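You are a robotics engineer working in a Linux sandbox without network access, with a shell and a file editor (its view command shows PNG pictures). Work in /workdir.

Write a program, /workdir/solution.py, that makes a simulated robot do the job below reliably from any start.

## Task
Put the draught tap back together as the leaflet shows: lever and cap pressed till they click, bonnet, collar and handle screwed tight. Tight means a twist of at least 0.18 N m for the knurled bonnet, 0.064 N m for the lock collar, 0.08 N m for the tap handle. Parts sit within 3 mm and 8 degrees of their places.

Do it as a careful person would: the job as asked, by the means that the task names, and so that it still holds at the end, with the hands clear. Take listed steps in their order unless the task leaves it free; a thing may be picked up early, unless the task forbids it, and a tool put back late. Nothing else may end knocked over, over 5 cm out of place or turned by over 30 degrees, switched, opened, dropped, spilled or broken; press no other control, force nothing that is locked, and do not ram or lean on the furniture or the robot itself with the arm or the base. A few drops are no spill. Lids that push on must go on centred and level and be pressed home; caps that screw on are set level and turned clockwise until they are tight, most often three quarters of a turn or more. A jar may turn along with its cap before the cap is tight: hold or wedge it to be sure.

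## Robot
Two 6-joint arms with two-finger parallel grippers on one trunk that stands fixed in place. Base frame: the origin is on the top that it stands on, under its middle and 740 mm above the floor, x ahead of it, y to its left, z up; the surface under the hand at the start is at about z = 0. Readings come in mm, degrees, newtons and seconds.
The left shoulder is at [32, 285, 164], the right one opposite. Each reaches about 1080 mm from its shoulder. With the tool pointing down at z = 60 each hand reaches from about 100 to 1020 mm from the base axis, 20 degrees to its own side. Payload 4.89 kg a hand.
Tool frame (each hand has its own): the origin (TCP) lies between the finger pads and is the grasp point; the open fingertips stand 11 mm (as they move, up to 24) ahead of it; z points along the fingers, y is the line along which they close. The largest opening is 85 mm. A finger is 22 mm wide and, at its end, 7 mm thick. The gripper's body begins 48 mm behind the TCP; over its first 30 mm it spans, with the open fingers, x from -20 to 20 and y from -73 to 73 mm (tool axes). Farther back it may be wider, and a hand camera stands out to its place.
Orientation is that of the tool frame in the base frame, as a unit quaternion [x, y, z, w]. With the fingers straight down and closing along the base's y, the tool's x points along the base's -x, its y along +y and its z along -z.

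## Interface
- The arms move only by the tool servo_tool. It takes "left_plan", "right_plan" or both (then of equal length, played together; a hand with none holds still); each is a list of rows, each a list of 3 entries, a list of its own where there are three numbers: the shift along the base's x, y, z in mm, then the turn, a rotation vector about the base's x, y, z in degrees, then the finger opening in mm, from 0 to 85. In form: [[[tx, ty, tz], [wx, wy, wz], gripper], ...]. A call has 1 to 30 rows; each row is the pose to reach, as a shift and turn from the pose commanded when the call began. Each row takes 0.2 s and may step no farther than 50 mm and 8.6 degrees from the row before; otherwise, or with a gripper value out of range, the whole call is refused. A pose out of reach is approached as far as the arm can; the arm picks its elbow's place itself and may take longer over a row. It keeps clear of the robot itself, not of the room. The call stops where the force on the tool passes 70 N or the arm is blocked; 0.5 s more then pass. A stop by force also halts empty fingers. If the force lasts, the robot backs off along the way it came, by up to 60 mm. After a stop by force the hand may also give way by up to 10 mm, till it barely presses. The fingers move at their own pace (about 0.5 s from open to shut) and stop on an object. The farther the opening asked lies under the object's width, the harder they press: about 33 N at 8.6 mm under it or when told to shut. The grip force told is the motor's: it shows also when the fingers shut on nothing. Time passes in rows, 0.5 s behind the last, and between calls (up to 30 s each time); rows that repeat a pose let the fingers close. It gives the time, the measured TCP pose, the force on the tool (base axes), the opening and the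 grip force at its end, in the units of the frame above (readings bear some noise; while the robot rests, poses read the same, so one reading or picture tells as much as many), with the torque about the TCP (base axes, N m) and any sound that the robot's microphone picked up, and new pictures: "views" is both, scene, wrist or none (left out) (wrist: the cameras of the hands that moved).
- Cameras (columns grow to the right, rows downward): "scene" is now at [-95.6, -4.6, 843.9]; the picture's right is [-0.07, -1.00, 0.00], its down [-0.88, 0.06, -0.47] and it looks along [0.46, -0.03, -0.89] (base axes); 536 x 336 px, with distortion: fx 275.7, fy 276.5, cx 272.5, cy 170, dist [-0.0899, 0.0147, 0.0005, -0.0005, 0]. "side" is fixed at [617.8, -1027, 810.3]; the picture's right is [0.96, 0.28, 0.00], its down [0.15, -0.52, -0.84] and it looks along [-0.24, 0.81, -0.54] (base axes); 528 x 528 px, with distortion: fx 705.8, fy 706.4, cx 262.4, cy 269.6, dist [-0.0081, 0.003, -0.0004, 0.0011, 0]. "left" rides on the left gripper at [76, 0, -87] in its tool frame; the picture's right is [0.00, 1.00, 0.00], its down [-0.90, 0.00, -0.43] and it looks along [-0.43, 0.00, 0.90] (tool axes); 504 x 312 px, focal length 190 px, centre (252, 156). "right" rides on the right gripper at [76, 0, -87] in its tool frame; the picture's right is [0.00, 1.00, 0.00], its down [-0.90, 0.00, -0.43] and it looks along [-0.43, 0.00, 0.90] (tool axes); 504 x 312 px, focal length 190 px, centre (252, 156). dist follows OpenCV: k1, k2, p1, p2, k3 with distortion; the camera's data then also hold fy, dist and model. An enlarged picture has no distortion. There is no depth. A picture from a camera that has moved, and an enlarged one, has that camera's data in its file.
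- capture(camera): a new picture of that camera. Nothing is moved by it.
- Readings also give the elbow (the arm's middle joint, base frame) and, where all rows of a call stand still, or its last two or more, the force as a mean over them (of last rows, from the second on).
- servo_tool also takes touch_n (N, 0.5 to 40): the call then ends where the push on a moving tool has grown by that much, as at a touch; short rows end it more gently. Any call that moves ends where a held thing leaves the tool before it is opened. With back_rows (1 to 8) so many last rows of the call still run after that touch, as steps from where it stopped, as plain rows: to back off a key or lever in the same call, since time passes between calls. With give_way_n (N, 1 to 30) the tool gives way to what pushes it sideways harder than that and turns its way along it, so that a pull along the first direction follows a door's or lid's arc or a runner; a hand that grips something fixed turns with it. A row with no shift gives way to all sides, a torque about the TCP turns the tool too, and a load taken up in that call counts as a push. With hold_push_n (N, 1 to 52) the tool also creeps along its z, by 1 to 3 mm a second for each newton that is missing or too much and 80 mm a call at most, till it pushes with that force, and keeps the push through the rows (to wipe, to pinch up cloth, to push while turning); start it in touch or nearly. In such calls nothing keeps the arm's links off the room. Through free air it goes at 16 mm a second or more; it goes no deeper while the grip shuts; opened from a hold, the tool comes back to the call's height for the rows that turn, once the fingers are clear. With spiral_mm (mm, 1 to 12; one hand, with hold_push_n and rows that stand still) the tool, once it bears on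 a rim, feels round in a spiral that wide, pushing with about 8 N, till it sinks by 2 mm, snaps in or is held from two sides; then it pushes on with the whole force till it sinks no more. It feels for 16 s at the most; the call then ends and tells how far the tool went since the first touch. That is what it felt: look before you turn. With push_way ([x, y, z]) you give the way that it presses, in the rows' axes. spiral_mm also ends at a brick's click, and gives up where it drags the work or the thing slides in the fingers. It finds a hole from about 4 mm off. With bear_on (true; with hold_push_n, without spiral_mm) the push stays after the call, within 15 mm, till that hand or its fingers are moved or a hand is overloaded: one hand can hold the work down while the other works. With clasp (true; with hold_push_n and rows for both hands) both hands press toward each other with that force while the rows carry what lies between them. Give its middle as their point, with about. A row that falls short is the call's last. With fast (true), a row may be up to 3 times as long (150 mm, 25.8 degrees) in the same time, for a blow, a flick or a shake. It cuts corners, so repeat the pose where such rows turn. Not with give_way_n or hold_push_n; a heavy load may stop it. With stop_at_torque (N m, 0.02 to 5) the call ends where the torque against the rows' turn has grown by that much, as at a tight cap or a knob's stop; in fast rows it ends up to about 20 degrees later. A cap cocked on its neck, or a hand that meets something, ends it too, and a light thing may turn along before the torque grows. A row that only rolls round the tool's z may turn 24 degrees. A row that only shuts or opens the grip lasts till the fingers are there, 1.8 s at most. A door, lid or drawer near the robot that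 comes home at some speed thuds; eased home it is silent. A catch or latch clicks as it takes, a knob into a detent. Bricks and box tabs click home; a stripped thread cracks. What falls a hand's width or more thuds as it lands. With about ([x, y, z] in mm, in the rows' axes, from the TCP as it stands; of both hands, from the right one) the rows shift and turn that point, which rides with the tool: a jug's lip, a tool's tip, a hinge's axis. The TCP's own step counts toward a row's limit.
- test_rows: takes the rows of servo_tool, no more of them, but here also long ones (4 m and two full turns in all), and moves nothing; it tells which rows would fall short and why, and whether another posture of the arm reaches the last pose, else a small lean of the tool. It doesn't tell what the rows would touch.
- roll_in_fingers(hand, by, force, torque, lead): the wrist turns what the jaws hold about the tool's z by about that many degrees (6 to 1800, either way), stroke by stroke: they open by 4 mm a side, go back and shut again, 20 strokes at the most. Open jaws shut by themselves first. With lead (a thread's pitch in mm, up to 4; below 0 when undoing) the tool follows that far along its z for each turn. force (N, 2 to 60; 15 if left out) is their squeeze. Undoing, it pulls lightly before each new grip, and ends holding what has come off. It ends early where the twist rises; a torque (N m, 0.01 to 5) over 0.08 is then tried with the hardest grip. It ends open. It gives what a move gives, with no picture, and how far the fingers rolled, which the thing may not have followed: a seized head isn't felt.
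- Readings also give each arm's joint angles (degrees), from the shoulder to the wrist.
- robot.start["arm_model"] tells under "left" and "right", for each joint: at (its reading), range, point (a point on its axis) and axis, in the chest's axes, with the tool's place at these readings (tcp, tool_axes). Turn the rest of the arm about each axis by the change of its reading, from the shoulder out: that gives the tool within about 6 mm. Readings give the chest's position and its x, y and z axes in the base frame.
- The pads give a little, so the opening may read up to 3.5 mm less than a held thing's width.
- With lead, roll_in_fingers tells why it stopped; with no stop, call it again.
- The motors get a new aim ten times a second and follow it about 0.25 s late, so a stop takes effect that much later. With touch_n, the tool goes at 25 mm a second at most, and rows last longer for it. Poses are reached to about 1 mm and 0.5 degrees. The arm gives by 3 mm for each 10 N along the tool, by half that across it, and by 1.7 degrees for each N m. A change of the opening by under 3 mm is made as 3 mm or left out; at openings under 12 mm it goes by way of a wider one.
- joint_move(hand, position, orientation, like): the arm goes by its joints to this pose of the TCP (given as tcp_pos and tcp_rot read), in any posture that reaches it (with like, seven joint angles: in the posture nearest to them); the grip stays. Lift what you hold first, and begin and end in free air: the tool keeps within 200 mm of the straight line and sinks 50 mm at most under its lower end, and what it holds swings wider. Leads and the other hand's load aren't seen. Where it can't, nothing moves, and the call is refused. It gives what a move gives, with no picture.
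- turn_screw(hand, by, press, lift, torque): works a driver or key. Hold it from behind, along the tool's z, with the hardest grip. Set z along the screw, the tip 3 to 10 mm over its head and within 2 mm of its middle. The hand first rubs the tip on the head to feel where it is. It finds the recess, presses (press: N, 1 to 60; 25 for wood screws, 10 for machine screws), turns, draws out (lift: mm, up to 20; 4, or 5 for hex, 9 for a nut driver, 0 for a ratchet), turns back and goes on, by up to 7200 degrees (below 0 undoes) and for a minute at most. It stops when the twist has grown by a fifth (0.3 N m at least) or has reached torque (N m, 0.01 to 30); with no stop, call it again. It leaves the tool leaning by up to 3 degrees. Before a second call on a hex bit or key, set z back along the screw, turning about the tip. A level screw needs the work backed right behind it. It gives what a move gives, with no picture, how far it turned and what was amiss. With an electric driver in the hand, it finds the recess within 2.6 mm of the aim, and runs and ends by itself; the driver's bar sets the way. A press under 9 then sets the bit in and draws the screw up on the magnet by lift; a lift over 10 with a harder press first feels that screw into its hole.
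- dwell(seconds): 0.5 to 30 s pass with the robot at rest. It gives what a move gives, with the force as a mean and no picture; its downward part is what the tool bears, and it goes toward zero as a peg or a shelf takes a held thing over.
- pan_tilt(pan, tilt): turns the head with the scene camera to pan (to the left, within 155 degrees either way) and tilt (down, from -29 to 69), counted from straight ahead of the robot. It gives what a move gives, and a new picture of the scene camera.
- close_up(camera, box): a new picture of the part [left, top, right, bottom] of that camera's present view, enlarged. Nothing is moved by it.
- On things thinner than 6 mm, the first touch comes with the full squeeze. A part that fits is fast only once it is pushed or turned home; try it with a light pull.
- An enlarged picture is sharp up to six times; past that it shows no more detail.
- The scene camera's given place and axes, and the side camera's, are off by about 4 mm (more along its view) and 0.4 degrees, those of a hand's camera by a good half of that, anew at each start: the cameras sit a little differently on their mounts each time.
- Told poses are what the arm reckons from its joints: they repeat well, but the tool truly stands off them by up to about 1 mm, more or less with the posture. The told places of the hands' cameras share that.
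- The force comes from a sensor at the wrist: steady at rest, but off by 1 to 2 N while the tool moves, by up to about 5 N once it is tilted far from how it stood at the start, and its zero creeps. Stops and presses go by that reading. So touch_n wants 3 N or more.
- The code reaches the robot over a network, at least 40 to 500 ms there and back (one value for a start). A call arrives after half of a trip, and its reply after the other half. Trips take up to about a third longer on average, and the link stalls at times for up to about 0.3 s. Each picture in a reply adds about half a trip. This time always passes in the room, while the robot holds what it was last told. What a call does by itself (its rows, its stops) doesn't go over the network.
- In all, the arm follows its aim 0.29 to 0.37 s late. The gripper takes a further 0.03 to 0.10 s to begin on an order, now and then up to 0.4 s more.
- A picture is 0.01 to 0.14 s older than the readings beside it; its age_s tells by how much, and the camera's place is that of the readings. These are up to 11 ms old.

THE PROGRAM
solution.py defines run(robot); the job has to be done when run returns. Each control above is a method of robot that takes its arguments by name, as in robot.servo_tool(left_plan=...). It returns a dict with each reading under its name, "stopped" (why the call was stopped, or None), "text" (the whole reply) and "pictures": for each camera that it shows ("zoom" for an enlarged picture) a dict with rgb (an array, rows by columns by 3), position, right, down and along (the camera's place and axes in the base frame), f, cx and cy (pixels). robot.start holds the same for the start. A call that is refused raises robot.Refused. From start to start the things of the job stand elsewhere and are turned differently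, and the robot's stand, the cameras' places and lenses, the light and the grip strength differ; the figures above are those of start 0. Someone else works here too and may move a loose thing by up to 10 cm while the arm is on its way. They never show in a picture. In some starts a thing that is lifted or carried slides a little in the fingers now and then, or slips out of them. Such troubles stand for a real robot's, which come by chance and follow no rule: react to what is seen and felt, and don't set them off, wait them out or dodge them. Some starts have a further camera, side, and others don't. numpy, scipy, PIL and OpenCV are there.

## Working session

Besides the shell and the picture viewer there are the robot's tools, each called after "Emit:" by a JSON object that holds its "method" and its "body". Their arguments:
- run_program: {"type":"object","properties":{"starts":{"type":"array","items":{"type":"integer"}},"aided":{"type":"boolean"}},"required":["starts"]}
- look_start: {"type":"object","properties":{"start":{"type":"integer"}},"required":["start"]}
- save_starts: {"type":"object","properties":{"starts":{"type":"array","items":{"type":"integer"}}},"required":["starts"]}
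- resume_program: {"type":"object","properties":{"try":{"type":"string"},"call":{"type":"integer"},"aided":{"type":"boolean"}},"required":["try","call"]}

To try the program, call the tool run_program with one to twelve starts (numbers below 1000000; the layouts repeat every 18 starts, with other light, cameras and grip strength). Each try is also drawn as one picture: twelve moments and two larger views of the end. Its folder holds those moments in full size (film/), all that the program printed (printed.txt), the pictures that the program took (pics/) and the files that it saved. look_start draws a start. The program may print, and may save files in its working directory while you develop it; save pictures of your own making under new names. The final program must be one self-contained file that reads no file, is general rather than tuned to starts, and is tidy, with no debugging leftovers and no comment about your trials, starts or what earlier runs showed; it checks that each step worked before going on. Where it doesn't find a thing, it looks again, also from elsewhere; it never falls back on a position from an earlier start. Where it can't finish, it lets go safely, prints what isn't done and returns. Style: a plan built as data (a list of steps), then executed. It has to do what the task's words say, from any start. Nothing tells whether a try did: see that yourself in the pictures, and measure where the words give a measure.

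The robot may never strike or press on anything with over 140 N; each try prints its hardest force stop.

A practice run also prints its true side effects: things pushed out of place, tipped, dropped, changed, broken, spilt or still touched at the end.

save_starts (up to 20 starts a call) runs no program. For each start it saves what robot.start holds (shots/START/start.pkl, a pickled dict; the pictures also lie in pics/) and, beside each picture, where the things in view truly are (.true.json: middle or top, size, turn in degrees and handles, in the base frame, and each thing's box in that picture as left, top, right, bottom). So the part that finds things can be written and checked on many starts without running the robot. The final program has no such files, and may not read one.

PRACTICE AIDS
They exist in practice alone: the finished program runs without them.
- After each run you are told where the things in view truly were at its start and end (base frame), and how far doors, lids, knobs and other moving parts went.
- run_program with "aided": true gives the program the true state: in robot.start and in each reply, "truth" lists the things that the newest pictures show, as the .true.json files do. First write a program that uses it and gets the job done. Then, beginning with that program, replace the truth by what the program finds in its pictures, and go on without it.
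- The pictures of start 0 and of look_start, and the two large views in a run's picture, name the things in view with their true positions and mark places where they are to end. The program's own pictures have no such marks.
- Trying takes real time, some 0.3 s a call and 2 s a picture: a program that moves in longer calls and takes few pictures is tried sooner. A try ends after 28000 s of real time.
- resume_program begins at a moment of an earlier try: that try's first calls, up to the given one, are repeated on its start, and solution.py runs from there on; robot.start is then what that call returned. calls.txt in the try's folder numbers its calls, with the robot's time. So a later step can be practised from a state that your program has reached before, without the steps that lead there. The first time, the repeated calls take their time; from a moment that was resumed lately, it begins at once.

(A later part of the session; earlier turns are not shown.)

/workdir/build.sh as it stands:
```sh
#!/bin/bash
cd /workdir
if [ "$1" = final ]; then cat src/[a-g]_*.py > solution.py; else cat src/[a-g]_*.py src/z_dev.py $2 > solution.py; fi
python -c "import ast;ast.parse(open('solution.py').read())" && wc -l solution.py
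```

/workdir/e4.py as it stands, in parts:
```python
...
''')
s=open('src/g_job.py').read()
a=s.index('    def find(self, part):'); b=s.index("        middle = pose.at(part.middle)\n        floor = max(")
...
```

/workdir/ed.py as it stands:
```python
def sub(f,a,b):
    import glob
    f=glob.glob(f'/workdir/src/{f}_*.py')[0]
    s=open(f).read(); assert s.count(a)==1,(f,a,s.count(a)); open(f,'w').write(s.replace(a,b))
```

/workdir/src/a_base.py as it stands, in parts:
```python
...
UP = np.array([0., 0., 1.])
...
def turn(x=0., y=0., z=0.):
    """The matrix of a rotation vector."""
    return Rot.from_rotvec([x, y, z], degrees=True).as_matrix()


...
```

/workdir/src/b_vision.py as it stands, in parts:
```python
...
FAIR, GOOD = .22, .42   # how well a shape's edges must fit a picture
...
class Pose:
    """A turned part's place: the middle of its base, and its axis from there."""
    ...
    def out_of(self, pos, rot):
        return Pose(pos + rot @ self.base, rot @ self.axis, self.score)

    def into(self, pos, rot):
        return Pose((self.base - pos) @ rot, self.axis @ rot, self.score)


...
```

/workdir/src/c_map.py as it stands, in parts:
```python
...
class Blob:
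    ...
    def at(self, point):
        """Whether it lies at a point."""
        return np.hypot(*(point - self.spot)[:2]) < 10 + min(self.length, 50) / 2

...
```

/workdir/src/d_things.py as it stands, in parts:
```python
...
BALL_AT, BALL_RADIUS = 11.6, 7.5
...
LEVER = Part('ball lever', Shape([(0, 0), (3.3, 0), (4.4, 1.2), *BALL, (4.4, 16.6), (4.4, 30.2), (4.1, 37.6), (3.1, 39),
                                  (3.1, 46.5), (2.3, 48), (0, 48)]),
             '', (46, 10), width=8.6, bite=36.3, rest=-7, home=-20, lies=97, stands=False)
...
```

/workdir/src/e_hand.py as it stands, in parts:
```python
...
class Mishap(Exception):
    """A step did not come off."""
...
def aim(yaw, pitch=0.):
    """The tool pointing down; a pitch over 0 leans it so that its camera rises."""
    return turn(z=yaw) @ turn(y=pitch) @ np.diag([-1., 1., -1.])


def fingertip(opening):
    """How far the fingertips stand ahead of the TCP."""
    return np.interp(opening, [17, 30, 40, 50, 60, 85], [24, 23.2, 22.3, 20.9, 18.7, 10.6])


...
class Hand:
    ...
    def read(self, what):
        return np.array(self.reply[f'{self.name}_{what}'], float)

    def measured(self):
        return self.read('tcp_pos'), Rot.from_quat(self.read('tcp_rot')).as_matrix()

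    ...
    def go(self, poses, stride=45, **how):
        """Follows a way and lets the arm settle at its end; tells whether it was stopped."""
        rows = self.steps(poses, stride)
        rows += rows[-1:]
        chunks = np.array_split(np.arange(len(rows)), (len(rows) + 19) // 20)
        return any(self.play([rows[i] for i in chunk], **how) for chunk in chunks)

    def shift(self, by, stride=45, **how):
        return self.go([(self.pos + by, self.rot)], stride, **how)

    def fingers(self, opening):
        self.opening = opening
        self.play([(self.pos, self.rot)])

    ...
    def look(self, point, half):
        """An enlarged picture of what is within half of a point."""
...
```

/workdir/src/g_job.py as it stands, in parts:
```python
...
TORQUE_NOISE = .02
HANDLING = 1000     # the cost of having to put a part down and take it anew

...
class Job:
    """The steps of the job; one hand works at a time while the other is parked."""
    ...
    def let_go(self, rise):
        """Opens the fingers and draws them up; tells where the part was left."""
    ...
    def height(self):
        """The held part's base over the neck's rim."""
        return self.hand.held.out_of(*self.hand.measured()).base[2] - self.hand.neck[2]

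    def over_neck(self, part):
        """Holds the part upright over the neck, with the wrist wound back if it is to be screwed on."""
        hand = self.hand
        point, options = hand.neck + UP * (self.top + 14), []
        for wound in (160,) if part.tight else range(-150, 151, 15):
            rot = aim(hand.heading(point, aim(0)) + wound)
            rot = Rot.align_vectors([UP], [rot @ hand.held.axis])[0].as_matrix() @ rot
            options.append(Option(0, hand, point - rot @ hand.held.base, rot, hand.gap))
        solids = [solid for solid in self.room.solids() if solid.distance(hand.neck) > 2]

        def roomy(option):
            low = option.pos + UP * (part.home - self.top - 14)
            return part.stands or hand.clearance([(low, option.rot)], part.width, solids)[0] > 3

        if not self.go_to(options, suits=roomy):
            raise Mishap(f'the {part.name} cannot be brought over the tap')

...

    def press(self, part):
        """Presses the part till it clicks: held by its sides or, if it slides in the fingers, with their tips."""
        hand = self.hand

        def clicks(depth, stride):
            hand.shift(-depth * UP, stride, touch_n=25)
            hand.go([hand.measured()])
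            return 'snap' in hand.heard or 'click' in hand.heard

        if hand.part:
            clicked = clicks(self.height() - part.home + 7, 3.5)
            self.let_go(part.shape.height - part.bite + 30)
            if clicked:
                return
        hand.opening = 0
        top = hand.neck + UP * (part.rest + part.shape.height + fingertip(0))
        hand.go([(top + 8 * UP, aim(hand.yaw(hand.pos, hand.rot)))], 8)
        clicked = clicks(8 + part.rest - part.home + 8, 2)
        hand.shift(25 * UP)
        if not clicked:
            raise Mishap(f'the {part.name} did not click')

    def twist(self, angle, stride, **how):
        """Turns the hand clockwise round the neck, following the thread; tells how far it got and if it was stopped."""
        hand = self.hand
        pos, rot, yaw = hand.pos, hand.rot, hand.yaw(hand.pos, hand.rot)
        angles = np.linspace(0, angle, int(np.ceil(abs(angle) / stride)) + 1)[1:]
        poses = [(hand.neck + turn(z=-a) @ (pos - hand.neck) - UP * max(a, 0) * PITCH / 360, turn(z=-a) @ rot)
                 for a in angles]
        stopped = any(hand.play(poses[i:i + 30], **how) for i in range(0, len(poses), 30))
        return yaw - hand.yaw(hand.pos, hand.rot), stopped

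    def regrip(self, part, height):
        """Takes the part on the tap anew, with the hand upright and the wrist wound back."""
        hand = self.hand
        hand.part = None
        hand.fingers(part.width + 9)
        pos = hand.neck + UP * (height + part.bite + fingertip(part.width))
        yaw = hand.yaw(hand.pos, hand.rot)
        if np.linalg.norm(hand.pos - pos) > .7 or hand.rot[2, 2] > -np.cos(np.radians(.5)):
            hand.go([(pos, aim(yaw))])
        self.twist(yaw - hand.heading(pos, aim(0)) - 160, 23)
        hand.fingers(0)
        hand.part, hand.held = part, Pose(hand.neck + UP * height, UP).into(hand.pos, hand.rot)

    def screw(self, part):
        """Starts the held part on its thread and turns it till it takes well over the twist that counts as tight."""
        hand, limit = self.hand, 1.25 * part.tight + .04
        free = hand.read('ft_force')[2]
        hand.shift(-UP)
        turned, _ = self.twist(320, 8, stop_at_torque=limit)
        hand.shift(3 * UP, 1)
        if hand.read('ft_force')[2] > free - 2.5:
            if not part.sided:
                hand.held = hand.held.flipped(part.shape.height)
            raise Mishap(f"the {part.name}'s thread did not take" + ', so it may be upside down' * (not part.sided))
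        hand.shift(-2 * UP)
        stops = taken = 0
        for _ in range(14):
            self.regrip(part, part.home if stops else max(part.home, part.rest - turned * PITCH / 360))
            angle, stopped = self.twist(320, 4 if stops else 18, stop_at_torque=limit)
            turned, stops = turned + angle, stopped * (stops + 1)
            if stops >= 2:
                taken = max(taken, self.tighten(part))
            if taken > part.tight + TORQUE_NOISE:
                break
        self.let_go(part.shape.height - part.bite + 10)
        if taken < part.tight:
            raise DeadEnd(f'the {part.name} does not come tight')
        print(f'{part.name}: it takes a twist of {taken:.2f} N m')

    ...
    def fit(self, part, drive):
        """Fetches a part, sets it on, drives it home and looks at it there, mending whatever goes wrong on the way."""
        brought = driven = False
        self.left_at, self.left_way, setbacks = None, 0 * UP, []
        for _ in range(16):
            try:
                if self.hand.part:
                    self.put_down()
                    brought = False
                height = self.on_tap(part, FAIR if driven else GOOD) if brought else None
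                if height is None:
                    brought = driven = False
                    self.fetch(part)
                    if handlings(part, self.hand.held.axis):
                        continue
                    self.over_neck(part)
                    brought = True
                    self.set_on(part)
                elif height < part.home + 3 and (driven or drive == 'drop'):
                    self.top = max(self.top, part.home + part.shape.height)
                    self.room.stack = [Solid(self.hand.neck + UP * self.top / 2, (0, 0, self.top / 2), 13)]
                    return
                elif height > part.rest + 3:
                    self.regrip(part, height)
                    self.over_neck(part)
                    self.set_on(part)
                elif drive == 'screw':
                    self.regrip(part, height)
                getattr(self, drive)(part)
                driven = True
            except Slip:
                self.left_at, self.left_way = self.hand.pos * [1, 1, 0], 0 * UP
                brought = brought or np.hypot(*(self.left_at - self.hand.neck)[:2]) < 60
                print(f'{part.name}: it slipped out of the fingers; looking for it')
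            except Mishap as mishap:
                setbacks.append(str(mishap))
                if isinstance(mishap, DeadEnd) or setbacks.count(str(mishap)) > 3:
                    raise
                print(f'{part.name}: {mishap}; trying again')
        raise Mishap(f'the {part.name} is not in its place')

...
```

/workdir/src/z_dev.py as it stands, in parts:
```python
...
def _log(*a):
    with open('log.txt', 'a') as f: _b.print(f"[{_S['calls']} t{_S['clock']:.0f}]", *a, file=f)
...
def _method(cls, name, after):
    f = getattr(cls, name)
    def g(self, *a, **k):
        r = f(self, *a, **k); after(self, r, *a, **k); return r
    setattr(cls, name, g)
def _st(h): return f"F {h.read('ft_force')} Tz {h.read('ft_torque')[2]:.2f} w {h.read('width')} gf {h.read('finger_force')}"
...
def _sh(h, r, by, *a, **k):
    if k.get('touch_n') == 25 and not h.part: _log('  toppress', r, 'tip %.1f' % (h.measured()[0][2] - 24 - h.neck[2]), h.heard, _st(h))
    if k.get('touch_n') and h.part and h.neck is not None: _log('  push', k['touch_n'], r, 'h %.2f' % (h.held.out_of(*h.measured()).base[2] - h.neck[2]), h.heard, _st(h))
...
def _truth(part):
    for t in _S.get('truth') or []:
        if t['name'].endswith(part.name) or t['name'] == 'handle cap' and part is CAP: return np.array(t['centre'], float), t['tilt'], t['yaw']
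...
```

```bash
cd /workdir && python - <<'E'
from ed import sub
s=open('src/g_job.py').read()
a=s.index("    def press(self, part):"); b=s.index("    def twist(self")
s=s[:a]+'''    def press(self, part):
        """Presses the part till it clicks: by its sides or, if it slides there, squared up and with the fingertips."""
        hand, rise = self.hand, part.shape.height - part.bite + 30

        def clicks(depth, stride, force):
            hand.shift(-depth * UP, stride, touch_n=force)
            hand.go([hand.measured()])
            return 'snap' in hand.heard or 'click' in hand.heard

        if hand.part:
            clicked = clicks(self.height() - part.home + 7, 3.5, 25)
            self.let_go(rise)
            if clicked:
                return
        for force in (25, 35):
            for wound in (WOUND - 90, WOUND):
                self.regrip(part, part.home, wound)
            self.let_go(rise)
            hand.opening = 0
            hand.go([(hand.neck + UP * (part.rest + part.shape.height + fingertip(0) + 8), hand.rot)], 8)
            clicked = clicks(8 + part.rest - part.home + force / 3, 2, force)
            hand.shift(25 * UP)
            if clicked:
                return
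        raise Mishap(f'the {part.name} did not click')

'''+s[b:]
open('src/g_job.py','w').write(s)
sub('g', "def regrip(self, part, height):", "def regrip(self, part, height, wound=WOUND):")
sub('g', """        hand.fingers(part.width + 9)
        pos = hand.neck + UP * (height + part.bite""", """        hand.fingers(max(part.width + 9, 29))
        pos = hand.neck + UP * (height + part.bite""")
sub('g', """aim(0)) - 160, 23)
        hand.fingers(0)
        hand.part, hand.held = part, Pose(hand.neck + UP * height, UP).into(hand.pos, hand.rot)
""", """aim(0)) - wound, 23)
        hand.part, hand.held = part, Pose(hand.neck + UP * height, UP).into(hand.pos, hand.rot)
        hand.fingers(0)
""")
sub('g', "for wound in (160,) if part.tight", "for wound in (WOUND,) if part.tight")
sub('g', """HANDLING = 1000 """, """WOUND = 160         # how far the wrist winds back for a clockwise stroke, and turns on past its middle
HANDLING = 1000 """)
s=open('src/g_job.py').read().replace("self.twist(320,", "self.twist(2 * WOUND,"); open('src/g_job.py','w').write(s)
sub('g', """        brought = driven = False
        self.left_at, self.left_way, setbacks""", """        brought = seated = driven = False
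        self.left_at, self.left_way, setbacks""")
sub('g', """FAIR if driven else GOOD) if brought else None
                if height is None:
                    brought = driven = False
""", """FAIR if seated else GOOD) if brought else None
                if height is None:
                    brought = seated = driven = False
""")
sub('g', """                getattr(self, drive)(part)
                driven = True
            except Slip:
                self.left_at, self.left_way = self.hand.pos * [1, 1, 0], 0 * UP
""", """                seated = True
                getattr(self, drive)(part)
                driven = True
            except Slip:
                self.left_at, self.left_way, seated = self.hand.pos * [1, 1, 0], 0 * UP, False
""")
E
sed -i "s/if k.get('touch_n') == 25 and not h.part/if k.get('touch_n', 0) >= 25 and not h.part/" src/z_dev.py
cat > x_lever.py <<'E'


_fit = Job.fit
def _fit2(s, part, drive):
    _fit(s, part, drive)
    if part is LEVER: raise Mishap('end of test')
Job.fit = _fit2
_method(Job, 'regrip', lambda s, r, p, *a: _log('  regrip', _st(s.hand)))
_ls = Job.let_go
def _ls2(s, rise):
    r = _ls(s, rise)
    if np.hypot(*(s.hand.pos - s.hand.neck)[:2]) < 60:
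        s.hand.look(s.hand.neck + UP * 10, 30); _log('  let go; lever', _truth(LEVER))
    return r
Job.let_go = _ls2
E
./build.sh dev x_lever.py; grep -h "took" runs/0[3-5]*/log.txt | head -0; for d in runs/04[0-9]_* runs/05*; do [ -f $d/log.txt ] && echo $(grep -m1 took $d/log.txt | sed 's/.*gf //') ${d##*start}; done | sort -n | uniq -f1 | head -14 | tr '\n' ';'
```

```text
1574 solution.py
20.7 219;20.7 72;20.7 90;20.9 95;21.7 68;22.3 106;22.4 223;22.4 99;22.9 85;23.2 97;23.3 106;23.3 129;23.5 222;23.6 129;
```

Emit:
{"method": "run_program", "body": {"starts": [219,72,90,95,61,54], "aided": true}}

```text
start 219: the program ran to its end; ended at 308 s after 160 calls; force stops 0; side effects: none; picture: runs/058_start219/film.png
truly, at the start (base frame, mm): ball seat middle [179.0, 209.0, 5.0], turned 141.0 degrees; bearing cup middle [188.0, -27.0, 5.0], turned -35.0 degrees; ball lever middle [264.0, 142.0, 6.0], turned -87.0 degrees; knurled bonnet middle [-30.0, 160.0, 9.0], turned 137.0 degrees; lock collar middle [324.0, 216.0, 5.0], turned -63.0 degrees; tap handle middle [214.0, -172.0, 58.0], turned -72.0 degrees; handle cap middle [49.0, -115.0, 10.0], turned -50.0 degrees; tap leaflet middle [524.0, 142.0, 133.0], turned -94.0 degrees; drying board middle [203.0, -139.0, 14.0], turned -72.0 degrees
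truly, at the end (base frame, mm): ball seat middle [225.0, 70.0, 104.0], turned -1.0 degrees; bearing cup middle [188.0, -27.0, 5.0], turned -35.0 degrees; ball lever middle [225.0, 70.0, 123.0], turned -133.0 degrees; knurled bonnet middle [-30.0, 160.0, 9.0], turned 137.0 degrees; lock collar middle [324.0, 216.0, 5.0], turned -63.0 degrees; tap handle middle [214.0, -172.0, 58.0], turned -72.0 degrees; handle cap middle [49.0, -115.0, 10.0], turned -50.0 degrees; tap leaflet middle [524.0, 142.0, 133.0], turned -94.0 degrees
ball seat: the ball seat is no longer as it was seen; looking again
Stopped: end of test. Not done: press in the ball lever; put on the bearing cup; screw on the bonnet; screw on

start 72: the program ran to its end; ended at 229 s after 117 calls; force stops 0; side effects: none; picture: runs/058_start72/film.png
truly, at the start (base frame, mm): bearing cup middle [277.0, -256.0, 5.0], turned -168.0 degrees; ball lever middle [352.0, -132.0, 6.0], turned -60.0 degrees; knurled bonnet middle [400.0, 40.0, 9.0], turned -94.0 degrees; lock collar middle [475.0, 87.0, 5.0], turned -102.0 degrees; tap handle middle [525.0, -262.0, 58.0], turned -52.0 degrees; handle cap middle [157.0, -164.0, 10.0], turned -43.0 degrees; tap leaflet middle [618.0, 80.0, 133.0], turned -95.0 degrees; drying board middle [503.0, -235.0, 14.0], turned -52.0 degrees
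truly, at the end (base frame, mm): ball seat middle [325.0, -30.0, 103.0], turned -79.0 degrees; bearing cup middle [277.0, -256.0, 5.0], turned -168.0 degrees; ball lever middle [325.0, -30.0, 123.0], turned 144.0 degrees; knurled bonnet middle [400.0, 40.0, 9.0], turned -94.0 degrees; lock collar middle [475.0, 87.0, 5.0], turned -102.0 degrees; tap handle middle [525.0, -262.0, 58.0], turned -52.0 degrees; handle cap middle [157.0, -164.0, 10.0], turned -43.0 degrees; drying board middle [503.0, -235.0, 14.0], turned -52.0 degrees
Stopped: end of test. Not done: press in the ball lever; put on the bearing cup; screw on the bonnet; screw on

start 90: the program ran to its end; ended at 207 s after 132 calls; force stops 0; side effects: none; picture: runs/058_start90/film.png
truly, at the start (base frame, mm): ball seat middle [161.0, 24.0, 5.0], turned -77.0 degrees; bearing cup middle [277.0, -256.0, 5.0], turned -169.0 degrees; ball lever middle [352.0, -132.0, 6.0], turned -60.0 degrees; knurled bonnet middle [400.0, 40.0, 9.0], turned -94.0 degrees; lock collar middle [475.0, 87.0, 5.0], turned -102.0 degrees; tap handle middle [525.0, -263.0, 58.0], turned -52.0 degrees; handle cap middle [157.0, -164.0, 10.0], turned -43.0 degrees; tap leaflet middle [618.0, 79.0, 133.0], turned -95.0 degrees; drying board middle [503.0, -235.0, 14.0], turned -52.0 degrees
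truly, at the end (base frame, mm): ball seat middle [325.0, -30.0, 103.0], turned -78.0 degrees; bearing cup middle [277.0, -256.0, 5.0], turned -169.0 degrees; ball lever middle [325.0, -30.0, 123.0], turned 145.0 degrees; knurled bonnet middle [400.0, 40.0, 9.0], turned -94.0 degrees; lock collar middle [475.0, 87.0, 5.0], turned -102.0 degrees; tap handle middle [525.0, -263.0, 58.0], turned -52.0 degrees; handle cap middle [157.0, -164.0, 10.0], turned -43.0 degrees; drying board middle [503.0, -235.0, 14.0], turned -52.0 degrees
Stopped: end of test. Not done: press in the ball lever; put on the bearing cup; screw on the bonnet; screw on

start 95: the program ran to its end; ended at 209 s after 143 calls; force stops 0; side effects: none; picture: runs/058_start95/film.png
truly, at the start (base frame, mm): ball seat middle [342.0, -112.0, 5.0], turned 93.0 degrees; bearing cup middle [297.0, -204.0, 5.0], turned -170.0 degrees; ball lever middle [245.0, -306.0, 6.0], turned -94.0 degrees; knurled bonnet middle [422.0, 303.0, 9.0], turned 134.0 degrees; lock collar middle [339.0, 351.0, 5.0], turned 175.0 degrees; tap handle middle [438.0, -173.0, 58.0], turned -86.0 degrees; handle cap middle [181.0, -59.0, 10.0], turned -97.0 degrees; tap leaflet middle [593.0, -17.0, 133.0], turned -89.0 degrees; drying board middle [436.0, -138.0, 14.0], turned -86.0 degrees
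truly, at the end (base frame, mm): ball seat middle [325.0, 20.0, 104.0], turned 93.0 degrees; bearing cup middle [297.0, -204.0, 5.0], turned -170.0 degrees; ball lever middle [325.0, 20.0, 123.0], turned 179.0 degrees; knurled bonnet middle [422.0, 303.0, 9.0], turned 134.0 degrees; lock collar middle [339.0, 351.0, 5.0], turned 175.0 degrees; tap handle middle [438.0, -173.0, 58.0], turned -86.0 degrees; handle cap middle [181.0, -59.0, 10.0], turned -97.0 degrees
Stopped: end of test. Not done: press in the ball lever; put on the bearing cup; screw on the bonnet; screw on

start 61: the program ran to its end; ended at 210 s after 126 calls; force stops 0; side effects: none; picture: runs/058_start61/film.png
truly, at the start (base frame, mm): ball seat middle [390.0, 223.0, 5.0], turned 80.0 degrees; bearing cup middle [435.0, -30.0, 5.0], turned 120.0 degrees; ball lever middle [175.0, -119.0, 6.0], turned -102.0 degrees; knurled bonnet middle [188.0, 50.0, 9.0], turned 158.0 degrees; lock collar middle [482.0, -15.0, 5.0], turned 84.0 degrees; tap handle middle [416.0, -209.0, 58.0], turned -87.0 degrees; handle cap middle [304.0, -186.0, 10.0], turned 33.0 degrees; tap leaflet middle [637.0, 20.0, 133.0], turned -98.0 degrees; drying board middle [415.0, -174.0, 14.0], turned -87.0 degrees
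truly, at the end (base frame, mm): ball seat middle [325.0, 21.0, 103.0], turned 69.0 degrees; bearing cup middle [435.0, -30.0, 5.0], turned 120.0 degrees; ball lever middle [325.0, 20.0, 123.0], turned 134.0 degrees; knurled bonnet middle [188.0, 50.0, 9.0], turned 158.0 degrees; lock collar middle [482.0, -15.0, 5.0], turned 84.0 degrees; tap handle middle [416.0, -209.0, 58.0], turned -87.0 degrees; handle cap middle [304.0, -186.0, 10.0], turned 33.0 degrees
Stopped: end of test. Not done: press in the ball lever; put on the bearing cup; screw on the bonnet; screw on

start 54: the program ran to its end; ended at 185 s after 117 calls; force stops 0; side effects: none; picture: runs/058_start54/film.png
truly, at the start (base frame, mm): ball seat middle [161.0, 24.0, 5.0], turned -77.0 degrees; bearing cup middle [277.0, -256.0, 5.0], turned -168.0 degrees; ball lever middle [352.0, -132.0, 6.0], turned -60.0 degrees; knurled bonnet middle [400.0, 40.0, 9.0], turned -94.0 degrees; lock collar middle [475.0, 87.0, 5.0], turned -102.0 degrees; tap handle middle [525.0, -262.0, 58.0], turned -52.0 degrees; handle cap middle [157.0, -164.0, 10.0], turned -43.0 degrees; tap leaflet middle [618.0, 80.0, 133.0], turned -95.0 degrees; drying board middle [503.0, -235.0, 14.0], turned -52.0 degrees
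truly, at the end (base frame, mm): ball seat middle [325.0, -30.0, 104.0], turned -80.0 degrees; bearing cup middle [277.0, -256.0, 5.0], turned -168.0 degrees; ball lever middle [325.0, -30.0, 124.0], turned 144.0 degrees; knurled bonnet middle [400.0, 40.0, 9.0], turned -94.0 degrees; lock collar middle [475.0, 87.0, 5.0], turned -102.0 degrees; tap handle middle [525.0, -262.0, 58.0], turned -52.0 degrees; handle cap middle [157.0, -164.0, 10.0], turned -43.0 degrees; drying board middle [503.0, -235.0, 14.0], turned -52.0 degrees
Stopped: end of test. Not done: press in the ball lever; put on the bearing cup; screw on the bonnet; screw on
```

```bash
cd /workdir && for s in 219 72 90 95 61 54; do echo == $s; grep -A14 "set on -.* (rest -7" runs/058_start$s/log.txt | grep -v "real\|Stopped" | cut -c1-130; done
```

```text
== 219
[150 t291] set on -8.02 (rest -7.0) off [ 0.04 -0.26] F [-3.4  1.1  0.9] Tz -0.34 w 8.4 gf 20.7
[151 t293]    ! servo_tool heard: snap
[151 t293]   push 25 False h -24.49 heard: snap F [-3.2  2.4  9.7] Tz -0.31 w 8.4 gf 20.6
[155 t298]   let go; lever (array([225.,  70., 123.]), 1, -133.0)
[158 t302] on_tap -1.04 true (array([225.,  70., 123.]), 1, -133.0) score 0.37 off [0.06 0.13] slant 0.3
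== 72
[107 t210] set on -7.82 (rest -7.0) off [ 0.28 -0.4 ] F [-0.6 -0.1 -0.6] Tz 0.03 w 8.5 gf 20.5
[108 t212]    ! servo_tool heard: snap
[108 t212]   push 25 False h -21.79 heard: snap F [ 0.  -1.5 12.4] Tz 0.06 w 8.5 gf 20.5
[112 t218]   let go; lever (array([325., -30., 123.]), 1, 144.0)
[115 t222] on_tap -0.51 true (array([325., -30., 123.]), 1, 144.0) score 0.45 off [-0.12 -0.44] slant 0.6
== 90
[107 t168] set on -8.48 (rest -7.0) off [-0.32 -0.46] F [ 1.3 -2.  -0.1] Tz 0.04 w 8.4 gf 20.9
[108 t170]   push 25 False h -22.05  F [ 1.2 -2.1 11.5] Tz -0.04 w 8.4 gf 20.7
[112 t175]   let go; lever (array([325., -30., 127.]), 0, 144.0)
[116 t181]   regrip F [ 0.1 -0.2  0.9] Tz 0.02 w 8.4 gf 21.2
[119 t185]   regrip F [-0.1 -0.3  0.6] Tz 0.02 w 8.4 gf 20.7
[122 t188]   let go; lever (array([325., -30., 128.]), 1, 145.0)
[124 t194]    ! servo_tool heard: snap
[124 t194]   toppress False tip 26.9 heard: snap F [-1.1 -2.4 17.1] Tz 0.04 w 0.0 gf 11.3
[129 t198] on_tap -0.26 true (array([325., -30., 123.]), 1, 145.0) score 0.51 off [-0.19 -0.04] slant 0.6
== 95
[118 t170] set on -8.66 (rest -7.0) off [ 0.16 -0.46] F [-0.1  0.3  2. ] Tz 0.01 w 8.3 gf 20.6
[119 t173]   push 25 False h -20.95  F [-1.1 -0.3 14.9] Tz -0.07 w 8.3 gf 20.5
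[123 t177]   let go; lever (array([325.,  20., 127.]), 0, 179.0)
[127 t184]   regrip F [-1.1  0.1  0.6] Tz 0.00 w 8.3 gf 20.8
[130 t188]   regrip F [-0.7  0.5  0.1] Tz 0.01 w 8.3 gf 21.0
[133 t191]   let go; lever (array([325.,  20., 128.]), 1, 179.0)
[135 t196]    ! servo_tool heard: snap
[135 t196]   toppress False tip 27.2 heard: snap F [-1.7 -1.2 16.8] Tz 0.00 w 0.0 gf 11.0
[140 t200] on_tap -0.36 true (array([325.,  20., 123.]), 1, 179.0) score 0.54 off [-0.51  0.06] slant 1.1
== 61
[116 t196] set on -17.78 (rest -7.0) off [0.13 0.21] F [ 0.2 -1.   0.5] Tz 0.01 w 8.4 gf 26.5
[117 t198]    ! servo_tool heard: snap
[117 t198]   push 25 False h -21.52 heard: snap F [ 0.6 -3.5 14.8] Tz 0.01 w 8.4 gf 26.8
[121 t202]   let go; lever (array([325.,  20., 123.]), 1, 134.0)
[124 t205] on_tap -0.07 true (array([325.,  20., 123.]), 1, 134.0) score 0.45 off [ 0.26 -0.05] slant 0.4
== 54
[107 t170] set on -8.45 (rest -7.0) off [-0.07  0.04] F [ 0.8 -0.5  0.5] Tz 0.01 w 8.3 gf 25.0
[108 t172]    ! servo_tool heard: snap
[108 t172]   push 25 False h -24.58 heard: snap F [ 0.7 -0.2  6.8] Tz 0.02 w 8.3 gf 25.1
[112 t176]   let go; lever (array([325., -30., 124.]), 1, 144.0)
[115 t179] on_tap 0.12 true (array([325., -30., 124.]), 1, 144.0) score 0.44 off [ 0.17 -0.11] slant 0.4
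```

```bash
cd /workdir && cat x_lever.py > x_tilt.py && cat >> x_tilt.py <<'E'
_press = Job.press
def _press2(s, part):
    h = s.hand
    if part is LEVER and h.part:
        k = int(abs(s.robot.start['left_tcp_pos'][0]) * 10) % 4
        h.shift(-(3 + 2 * (k % 2)) * UP, 1)
        c = h.held.out_of(h.pos, h.rot).at(BALL_AT)
        ax = h.rot[:, 1] if k < 2 else np.cross(h.rot[:, 1], UP)
        ax = ax * (1 if (np.cross(ax, -h.rot[:, 2]) @ UP) > -1e-3 else -1)
        R = turn(*ax * 13)
        h.go([(c + R @ (h.pos - c), R @ h.rot)])
        _log('tilted', k, _st(h)); s.let_go(42)
    _press(s, part)
Job.press = _press2
E
./build.sh dev x_tilt.py
```

```text
1588 solution.py
```

Emit:
{"method": "run_program", "body": {"starts": [54,61,95,220], "aided": true}}

```text
start 54: the program ran to its end; ended at 230 s after 149 calls; force stops 0; side effects: none; picture: runs/059_start54/film.png
truly, at the start (base frame, mm): ball seat middle [161.0, 24.0, 5.0], turned -77.0 degrees; bearing cup middle [277.0, -256.0, 5.0], turned -168.0 degrees; ball lever middle [352.0, -132.0, 6.0], turned -60.0 degrees; knurled bonnet middle [400.0, 40.0, 9.0], turned -94.0 degrees; lock collar middle [475.0, 87.0, 5.0], turned -102.0 degrees; tap handle middle [525.0, -262.0, 58.0], turned -52.0 degrees; handle cap middle [157.0, -164.0, 10.0], turned -43.0 degrees; tap leaflet middle [618.0, 80.0, 133.0], turned -95.0 degrees; drying board middle [503.0, -235.0, 14.0], turned -52.0 degrees
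truly, at the end (base frame, mm): ball seat middle [325.0, -30.0, 103.0], turned -79.0 degrees; bearing cup middle [277.0, -256.0, 5.0], turned -168.0 degrees; ball lever middle [325.0, -30.0, 123.0], turned 145.0 degrees; knurled bonnet middle [400.0, 40.0, 9.0], turned -94.0 degrees; lock collar middle [475.0, 87.0, 5.0], turned -102.0 degrees; tap handle middle [525.0, -262.0, 58.0], turned -52.0 degrees; handle cap middle [157.0, -164.0, 10.0], turned -43.0 degrees; drying board middle [503.0, -235.0, 14.0], turned -52.0 degrees
ball seat: the ball seat is no longer as it was seen; looking again
Stopped: end of test. Not done: press in the ball lever; put on the bearing cup; screw on the bonnet; screw on

start 61: the program ran to its end; ended at 230 s after 141 calls; force stops 0; side effects: none; picture: runs/059_start61/film.png
truly, at the start (base frame, mm): ball seat middle [390.0, 223.0, 5.0], turned 80.0 degrees; bearing cup middle [435.0, -30.0, 5.0], turned 120.0 degrees; ball lever middle [175.0, -119.0, 6.0], turned -102.0 degrees; knurled bonnet middle [188.0, 50.0, 9.0], turned 158.0 degrees; lock collar middle [482.0, -15.0, 5.0], turned 84.0 degrees; tap handle middle [416.0, -209.0, 58.0], turned -87.0 degrees; handle cap middle [304.0, -186.0, 10.0], turned 33.0 degrees; tap leaflet middle [637.0, 20.0, 133.0], turned -98.0 degrees; drying board middle [415.0, -174.0, 14.0], turned -87.0 degrees
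truly, at the end (base frame, mm): ball seat middle [325.0, 20.0, 103.0], turned 64.0 degrees; bearing cup middle [435.0, -30.0, 5.0], turned 120.0 degrees; ball lever middle [325.0, 20.0, 123.0], turned 133.0 degrees; knurled bonnet middle [188.0, 50.0, 9.0], turned 158.0 degrees; lock collar middle [482.0, -15.0, 5.0], turned 84.0 degrees; tap handle middle [416.0, -209.0, 58.0], turned -87.0 degrees; handle cap middle [304.0, -186.0, 10.0], turned 33.0 degrees
Stopped: end of test. Not done: press in the ball lever; put on the bearing cup; screw on the bonnet; screw on

start 95: the program ran to its end; ended at 204 s after 141 calls; force stops 0; side effects: none; picture: runs/059_start95/film.png
truly, at the start (base frame, mm): ball seat middle [342.0, -112.0, 5.0], turned 93.0 degrees; bearing cup middle [297.0, -204.0, 5.0], turned -170.0 degrees; ball lever middle [245.0, -306.0, 6.0], turned -94.0 degrees; knurled bonnet middle [422.0, 303.0, 9.0], turned 134.0 degrees; lock collar middle [339.0, 351.0, 5.0], turned 175.0 degrees; tap handle middle [438.0, -173.0, 58.0], turned -86.0 degrees; handle cap middle [181.0, -59.0, 10.0], turned -97.0 degrees; tap leaflet middle [593.0, -17.0, 133.0], turned -89.0 degrees; drying board middle [436.0, -138.0, 14.0], turned -86.0 degrees
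truly, at the end (base frame, mm): ball seat middle [325.0, 20.0, 104.0], turned 104.0 degrees; bearing cup middle [297.0, -204.0, 5.0], turned -170.0 degrees; ball lever middle [325.0, 20.0, 123.0], turned 179.0 degrees; knurled bonnet middle [422.0, 303.0, 9.0], turned 134.0 degrees; lock collar middle [339.0, 351.0, 5.0], turned 175.0 degrees; tap handle middle [438.0, -173.0, 58.0], turned -86.0 degrees; handle cap middle [181.0, -59.0, 10.0], turned -97.0 degrees
Stopped: end of test. Not done: press in the ball lever; put on the bearing cup; screw on the bonnet; screw on

start 220: the program ran to its end; ended at 222 s after 138 calls; force stops 0; side effects: none; picture: runs/059_start220/film.png
truly, at the start (base frame, mm): ball seat middle [409.0, -15.0, 5.0], turned 137.0 degrees; bearing cup middle [451.0, -60.0, 5.0], turned 111.0 degrees; ball lever middle [419.0, 155.0, 6.0], turned 123.0 degrees; knurled bonnet middle [131.0, 135.0, 9.0], turned 56.0 degrees; lock collar middle [318.0, 186.0, 5.0], turned 80.0 degrees; tap handle middle [410.0, -197.0, 58.0], turned -100.0 degrees; handle cap middle [223.0, 62.0, 10.0], turned -129.0 degrees; tap leaflet middle [609.0, 48.0, 133.0], turned -80.0 degrees; drying board middle [415.0, -162.0, 14.0], turned -100.0 degrees
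truly, at the end (base frame, mm): ball seat middle [325.0, 20.0, 103.0], turned 160.0 degrees; bearing cup middle [451.0, -60.0, 5.0], turned 111.0 degrees; ball lever middle [325.0, 20.0, 123.0], turned 34.0 degrees; knurled bonnet middle [131.0, 135.0, 9.0], turned 56.0 degrees; lock collar middle [318.0, 186.0, 5.0], turned 80.0 degrees; tap handle middle [410.0, -197.0, 58.0], turned -100.0 degrees; handle cap middle [223.0, 62.0, 10.0], turned -129.0 degrees
Stopped: end of test. Not done: press in the ball lever; put on the bearing cup; screw on the bonnet; screw on
```

```bash
cd /workdir && for s in 54 61 95 220; do echo == $s; grep -A18 "set on -.* (rest -7" runs/059_start$s/log.txt | grep -v "real\|Stopped" | cut -c1-130; done
```

```text
== 54
[124 t191] set on -8.53 (rest -7.0) off [-0.3  -0.51] F [ 0.9 -0.5  0.1] Tz -0.03 w 8.3 gf 24.6
[126 t194] tilted 0 F [-0.6 -0.5 -3.4] Tz 0.01 w 8.3 gf 24.7
[129 t197]   let go; lever (array([327., -32., 132.]), 9, 144.0)
[133 t204]   regrip F [-0.6  0.5  0.1] Tz 0.01 w 8.3 gf 24.4
[136 t208]   regrip F [-1.   0.2 -0.2] Tz 0.00 w 8.3 gf 24.4
[139 t211]   let go; lever (array([325., -30., 131.]), 0, 145.0)
[141 t216]    ! servo_tool heard: snap
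[141 t216]   toppress False tip 26.8 heard: snap F [ 0.  -1.3 17.2] Tz -0.01 w 0.0 gf 15.0
[146 t221] on_tap -0.75 true (array([325., -30., 123.]), 1, 145.0) score 0.44 off [-0.21  0.27] slant 0.5
== 61
[116 t190] set on -8.71 (rest -7.0) off [-0.17 -0.52] F [-0.1  0.6  0.9] Tz -0.03 w 8.4 gf 26.7
[118 t194] tilted 2 F [-0.4  0.1  0. ] Tz -0.03 w 8.4 gf 26.9
[121 t197]   let go; lever (array([322.,  17., 132.]), 11, 133.0)
[125 t204]   regrip F [-0.2  0.1  0.2] Tz -0.01 w 8.4 gf 26.8
[128 t208]   regrip F [-0.3 -0.1  0.2] Tz 0.00 w 8.4 gf 26.8
[131 t211]   let go; lever (array([325.,  20., 132.]), 1, 133.0)
[133 t216]    ! servo_tool heard: snap
[133 t216]   toppress False tip 26.6 heard: snap F [-1.4 -1.7 15.9] Tz 0.00 w 0.0 gf 17.0
[138 t221] on_tap -1.24 true (array([325.,  20., 123.]), 1, 133.0) score 0.43 off [-0.28 -0.12] slant 0.8
== 95
[116 t165] set on -7.87 (rest -7.0) off [0.56 0.21] F [-0.9  0.2  1.8] Tz 0.02 w 8.3 gf 20.8
[118 t169] tilted 2 F [-0.5 -0.6  1.1] Tz -0.11 w 8.3 gf 20.8
[121 t172]   let go; lever (array([324.,  16., 133.]), 10, 179.0)
[125 t178]   regrip F [-0.2 -0.5  0.1] Tz 0.02 w 8.3 gf 21.1
[128 t182]   regrip F [-1.3  1.  -0.1] Tz 0.00 w 8.3 gf 20.9
[131 t185]   let go; lever (array([325.,  20., 132.]), 1, 179.0)
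[133 t191]    ! servo_tool heard: snap
[133 t191]   toppress False tip 26.9 heard: snap F [-2.6 -2.1 16.5] Tz 0.02 w 0.0 gf 11.3
[138 t195] on_tap -0.31 true (array([325.,  20., 123.]), 0, 179.0) score 0.50 off [-0.22 -0.11] slant 0.6
== 220
[113 t185] set on -8.67 (rest -7.0) off [ 0.49 -0.23] F [-0.3  1.7 -0.6] Tz 0.22 w 8.3 gf 34.2
[115 t188] tilted 3 F [-0.2  3.5 -3.6] Tz -0.04 w 8.3 gf 33.6
[118 t192]   let go; lever (array([325.,  23., 129.]), 9, 33.0)
[122 t199]   regrip F [-0.2  0.8  0.1] Tz 0.00 w 8.3 gf 33.9
[125 t203]   regrip F [-0.4  0.6  0. ] Tz 0.01 w 8.3 gf 33.9
[128 t206]   let go; lever (array([325.,  20., 129.]), 0, 34.0)
[130 t211]    ! servo_tool heard: snap
[130 t211]   toppress False tip 26.9 heard: snap F [-0.1  1.5 17.6] Tz 0.01 w 0.0 gf 24.1
[135 t216] on_tap -1.62 true (array([325.,  20., 123.]), 1, 34.0) score 0.41 off [0.1  0.21] slant 0.5
```

```bash
cd /workdir && ./build.sh dev
```

```text
1559 solution.py
```

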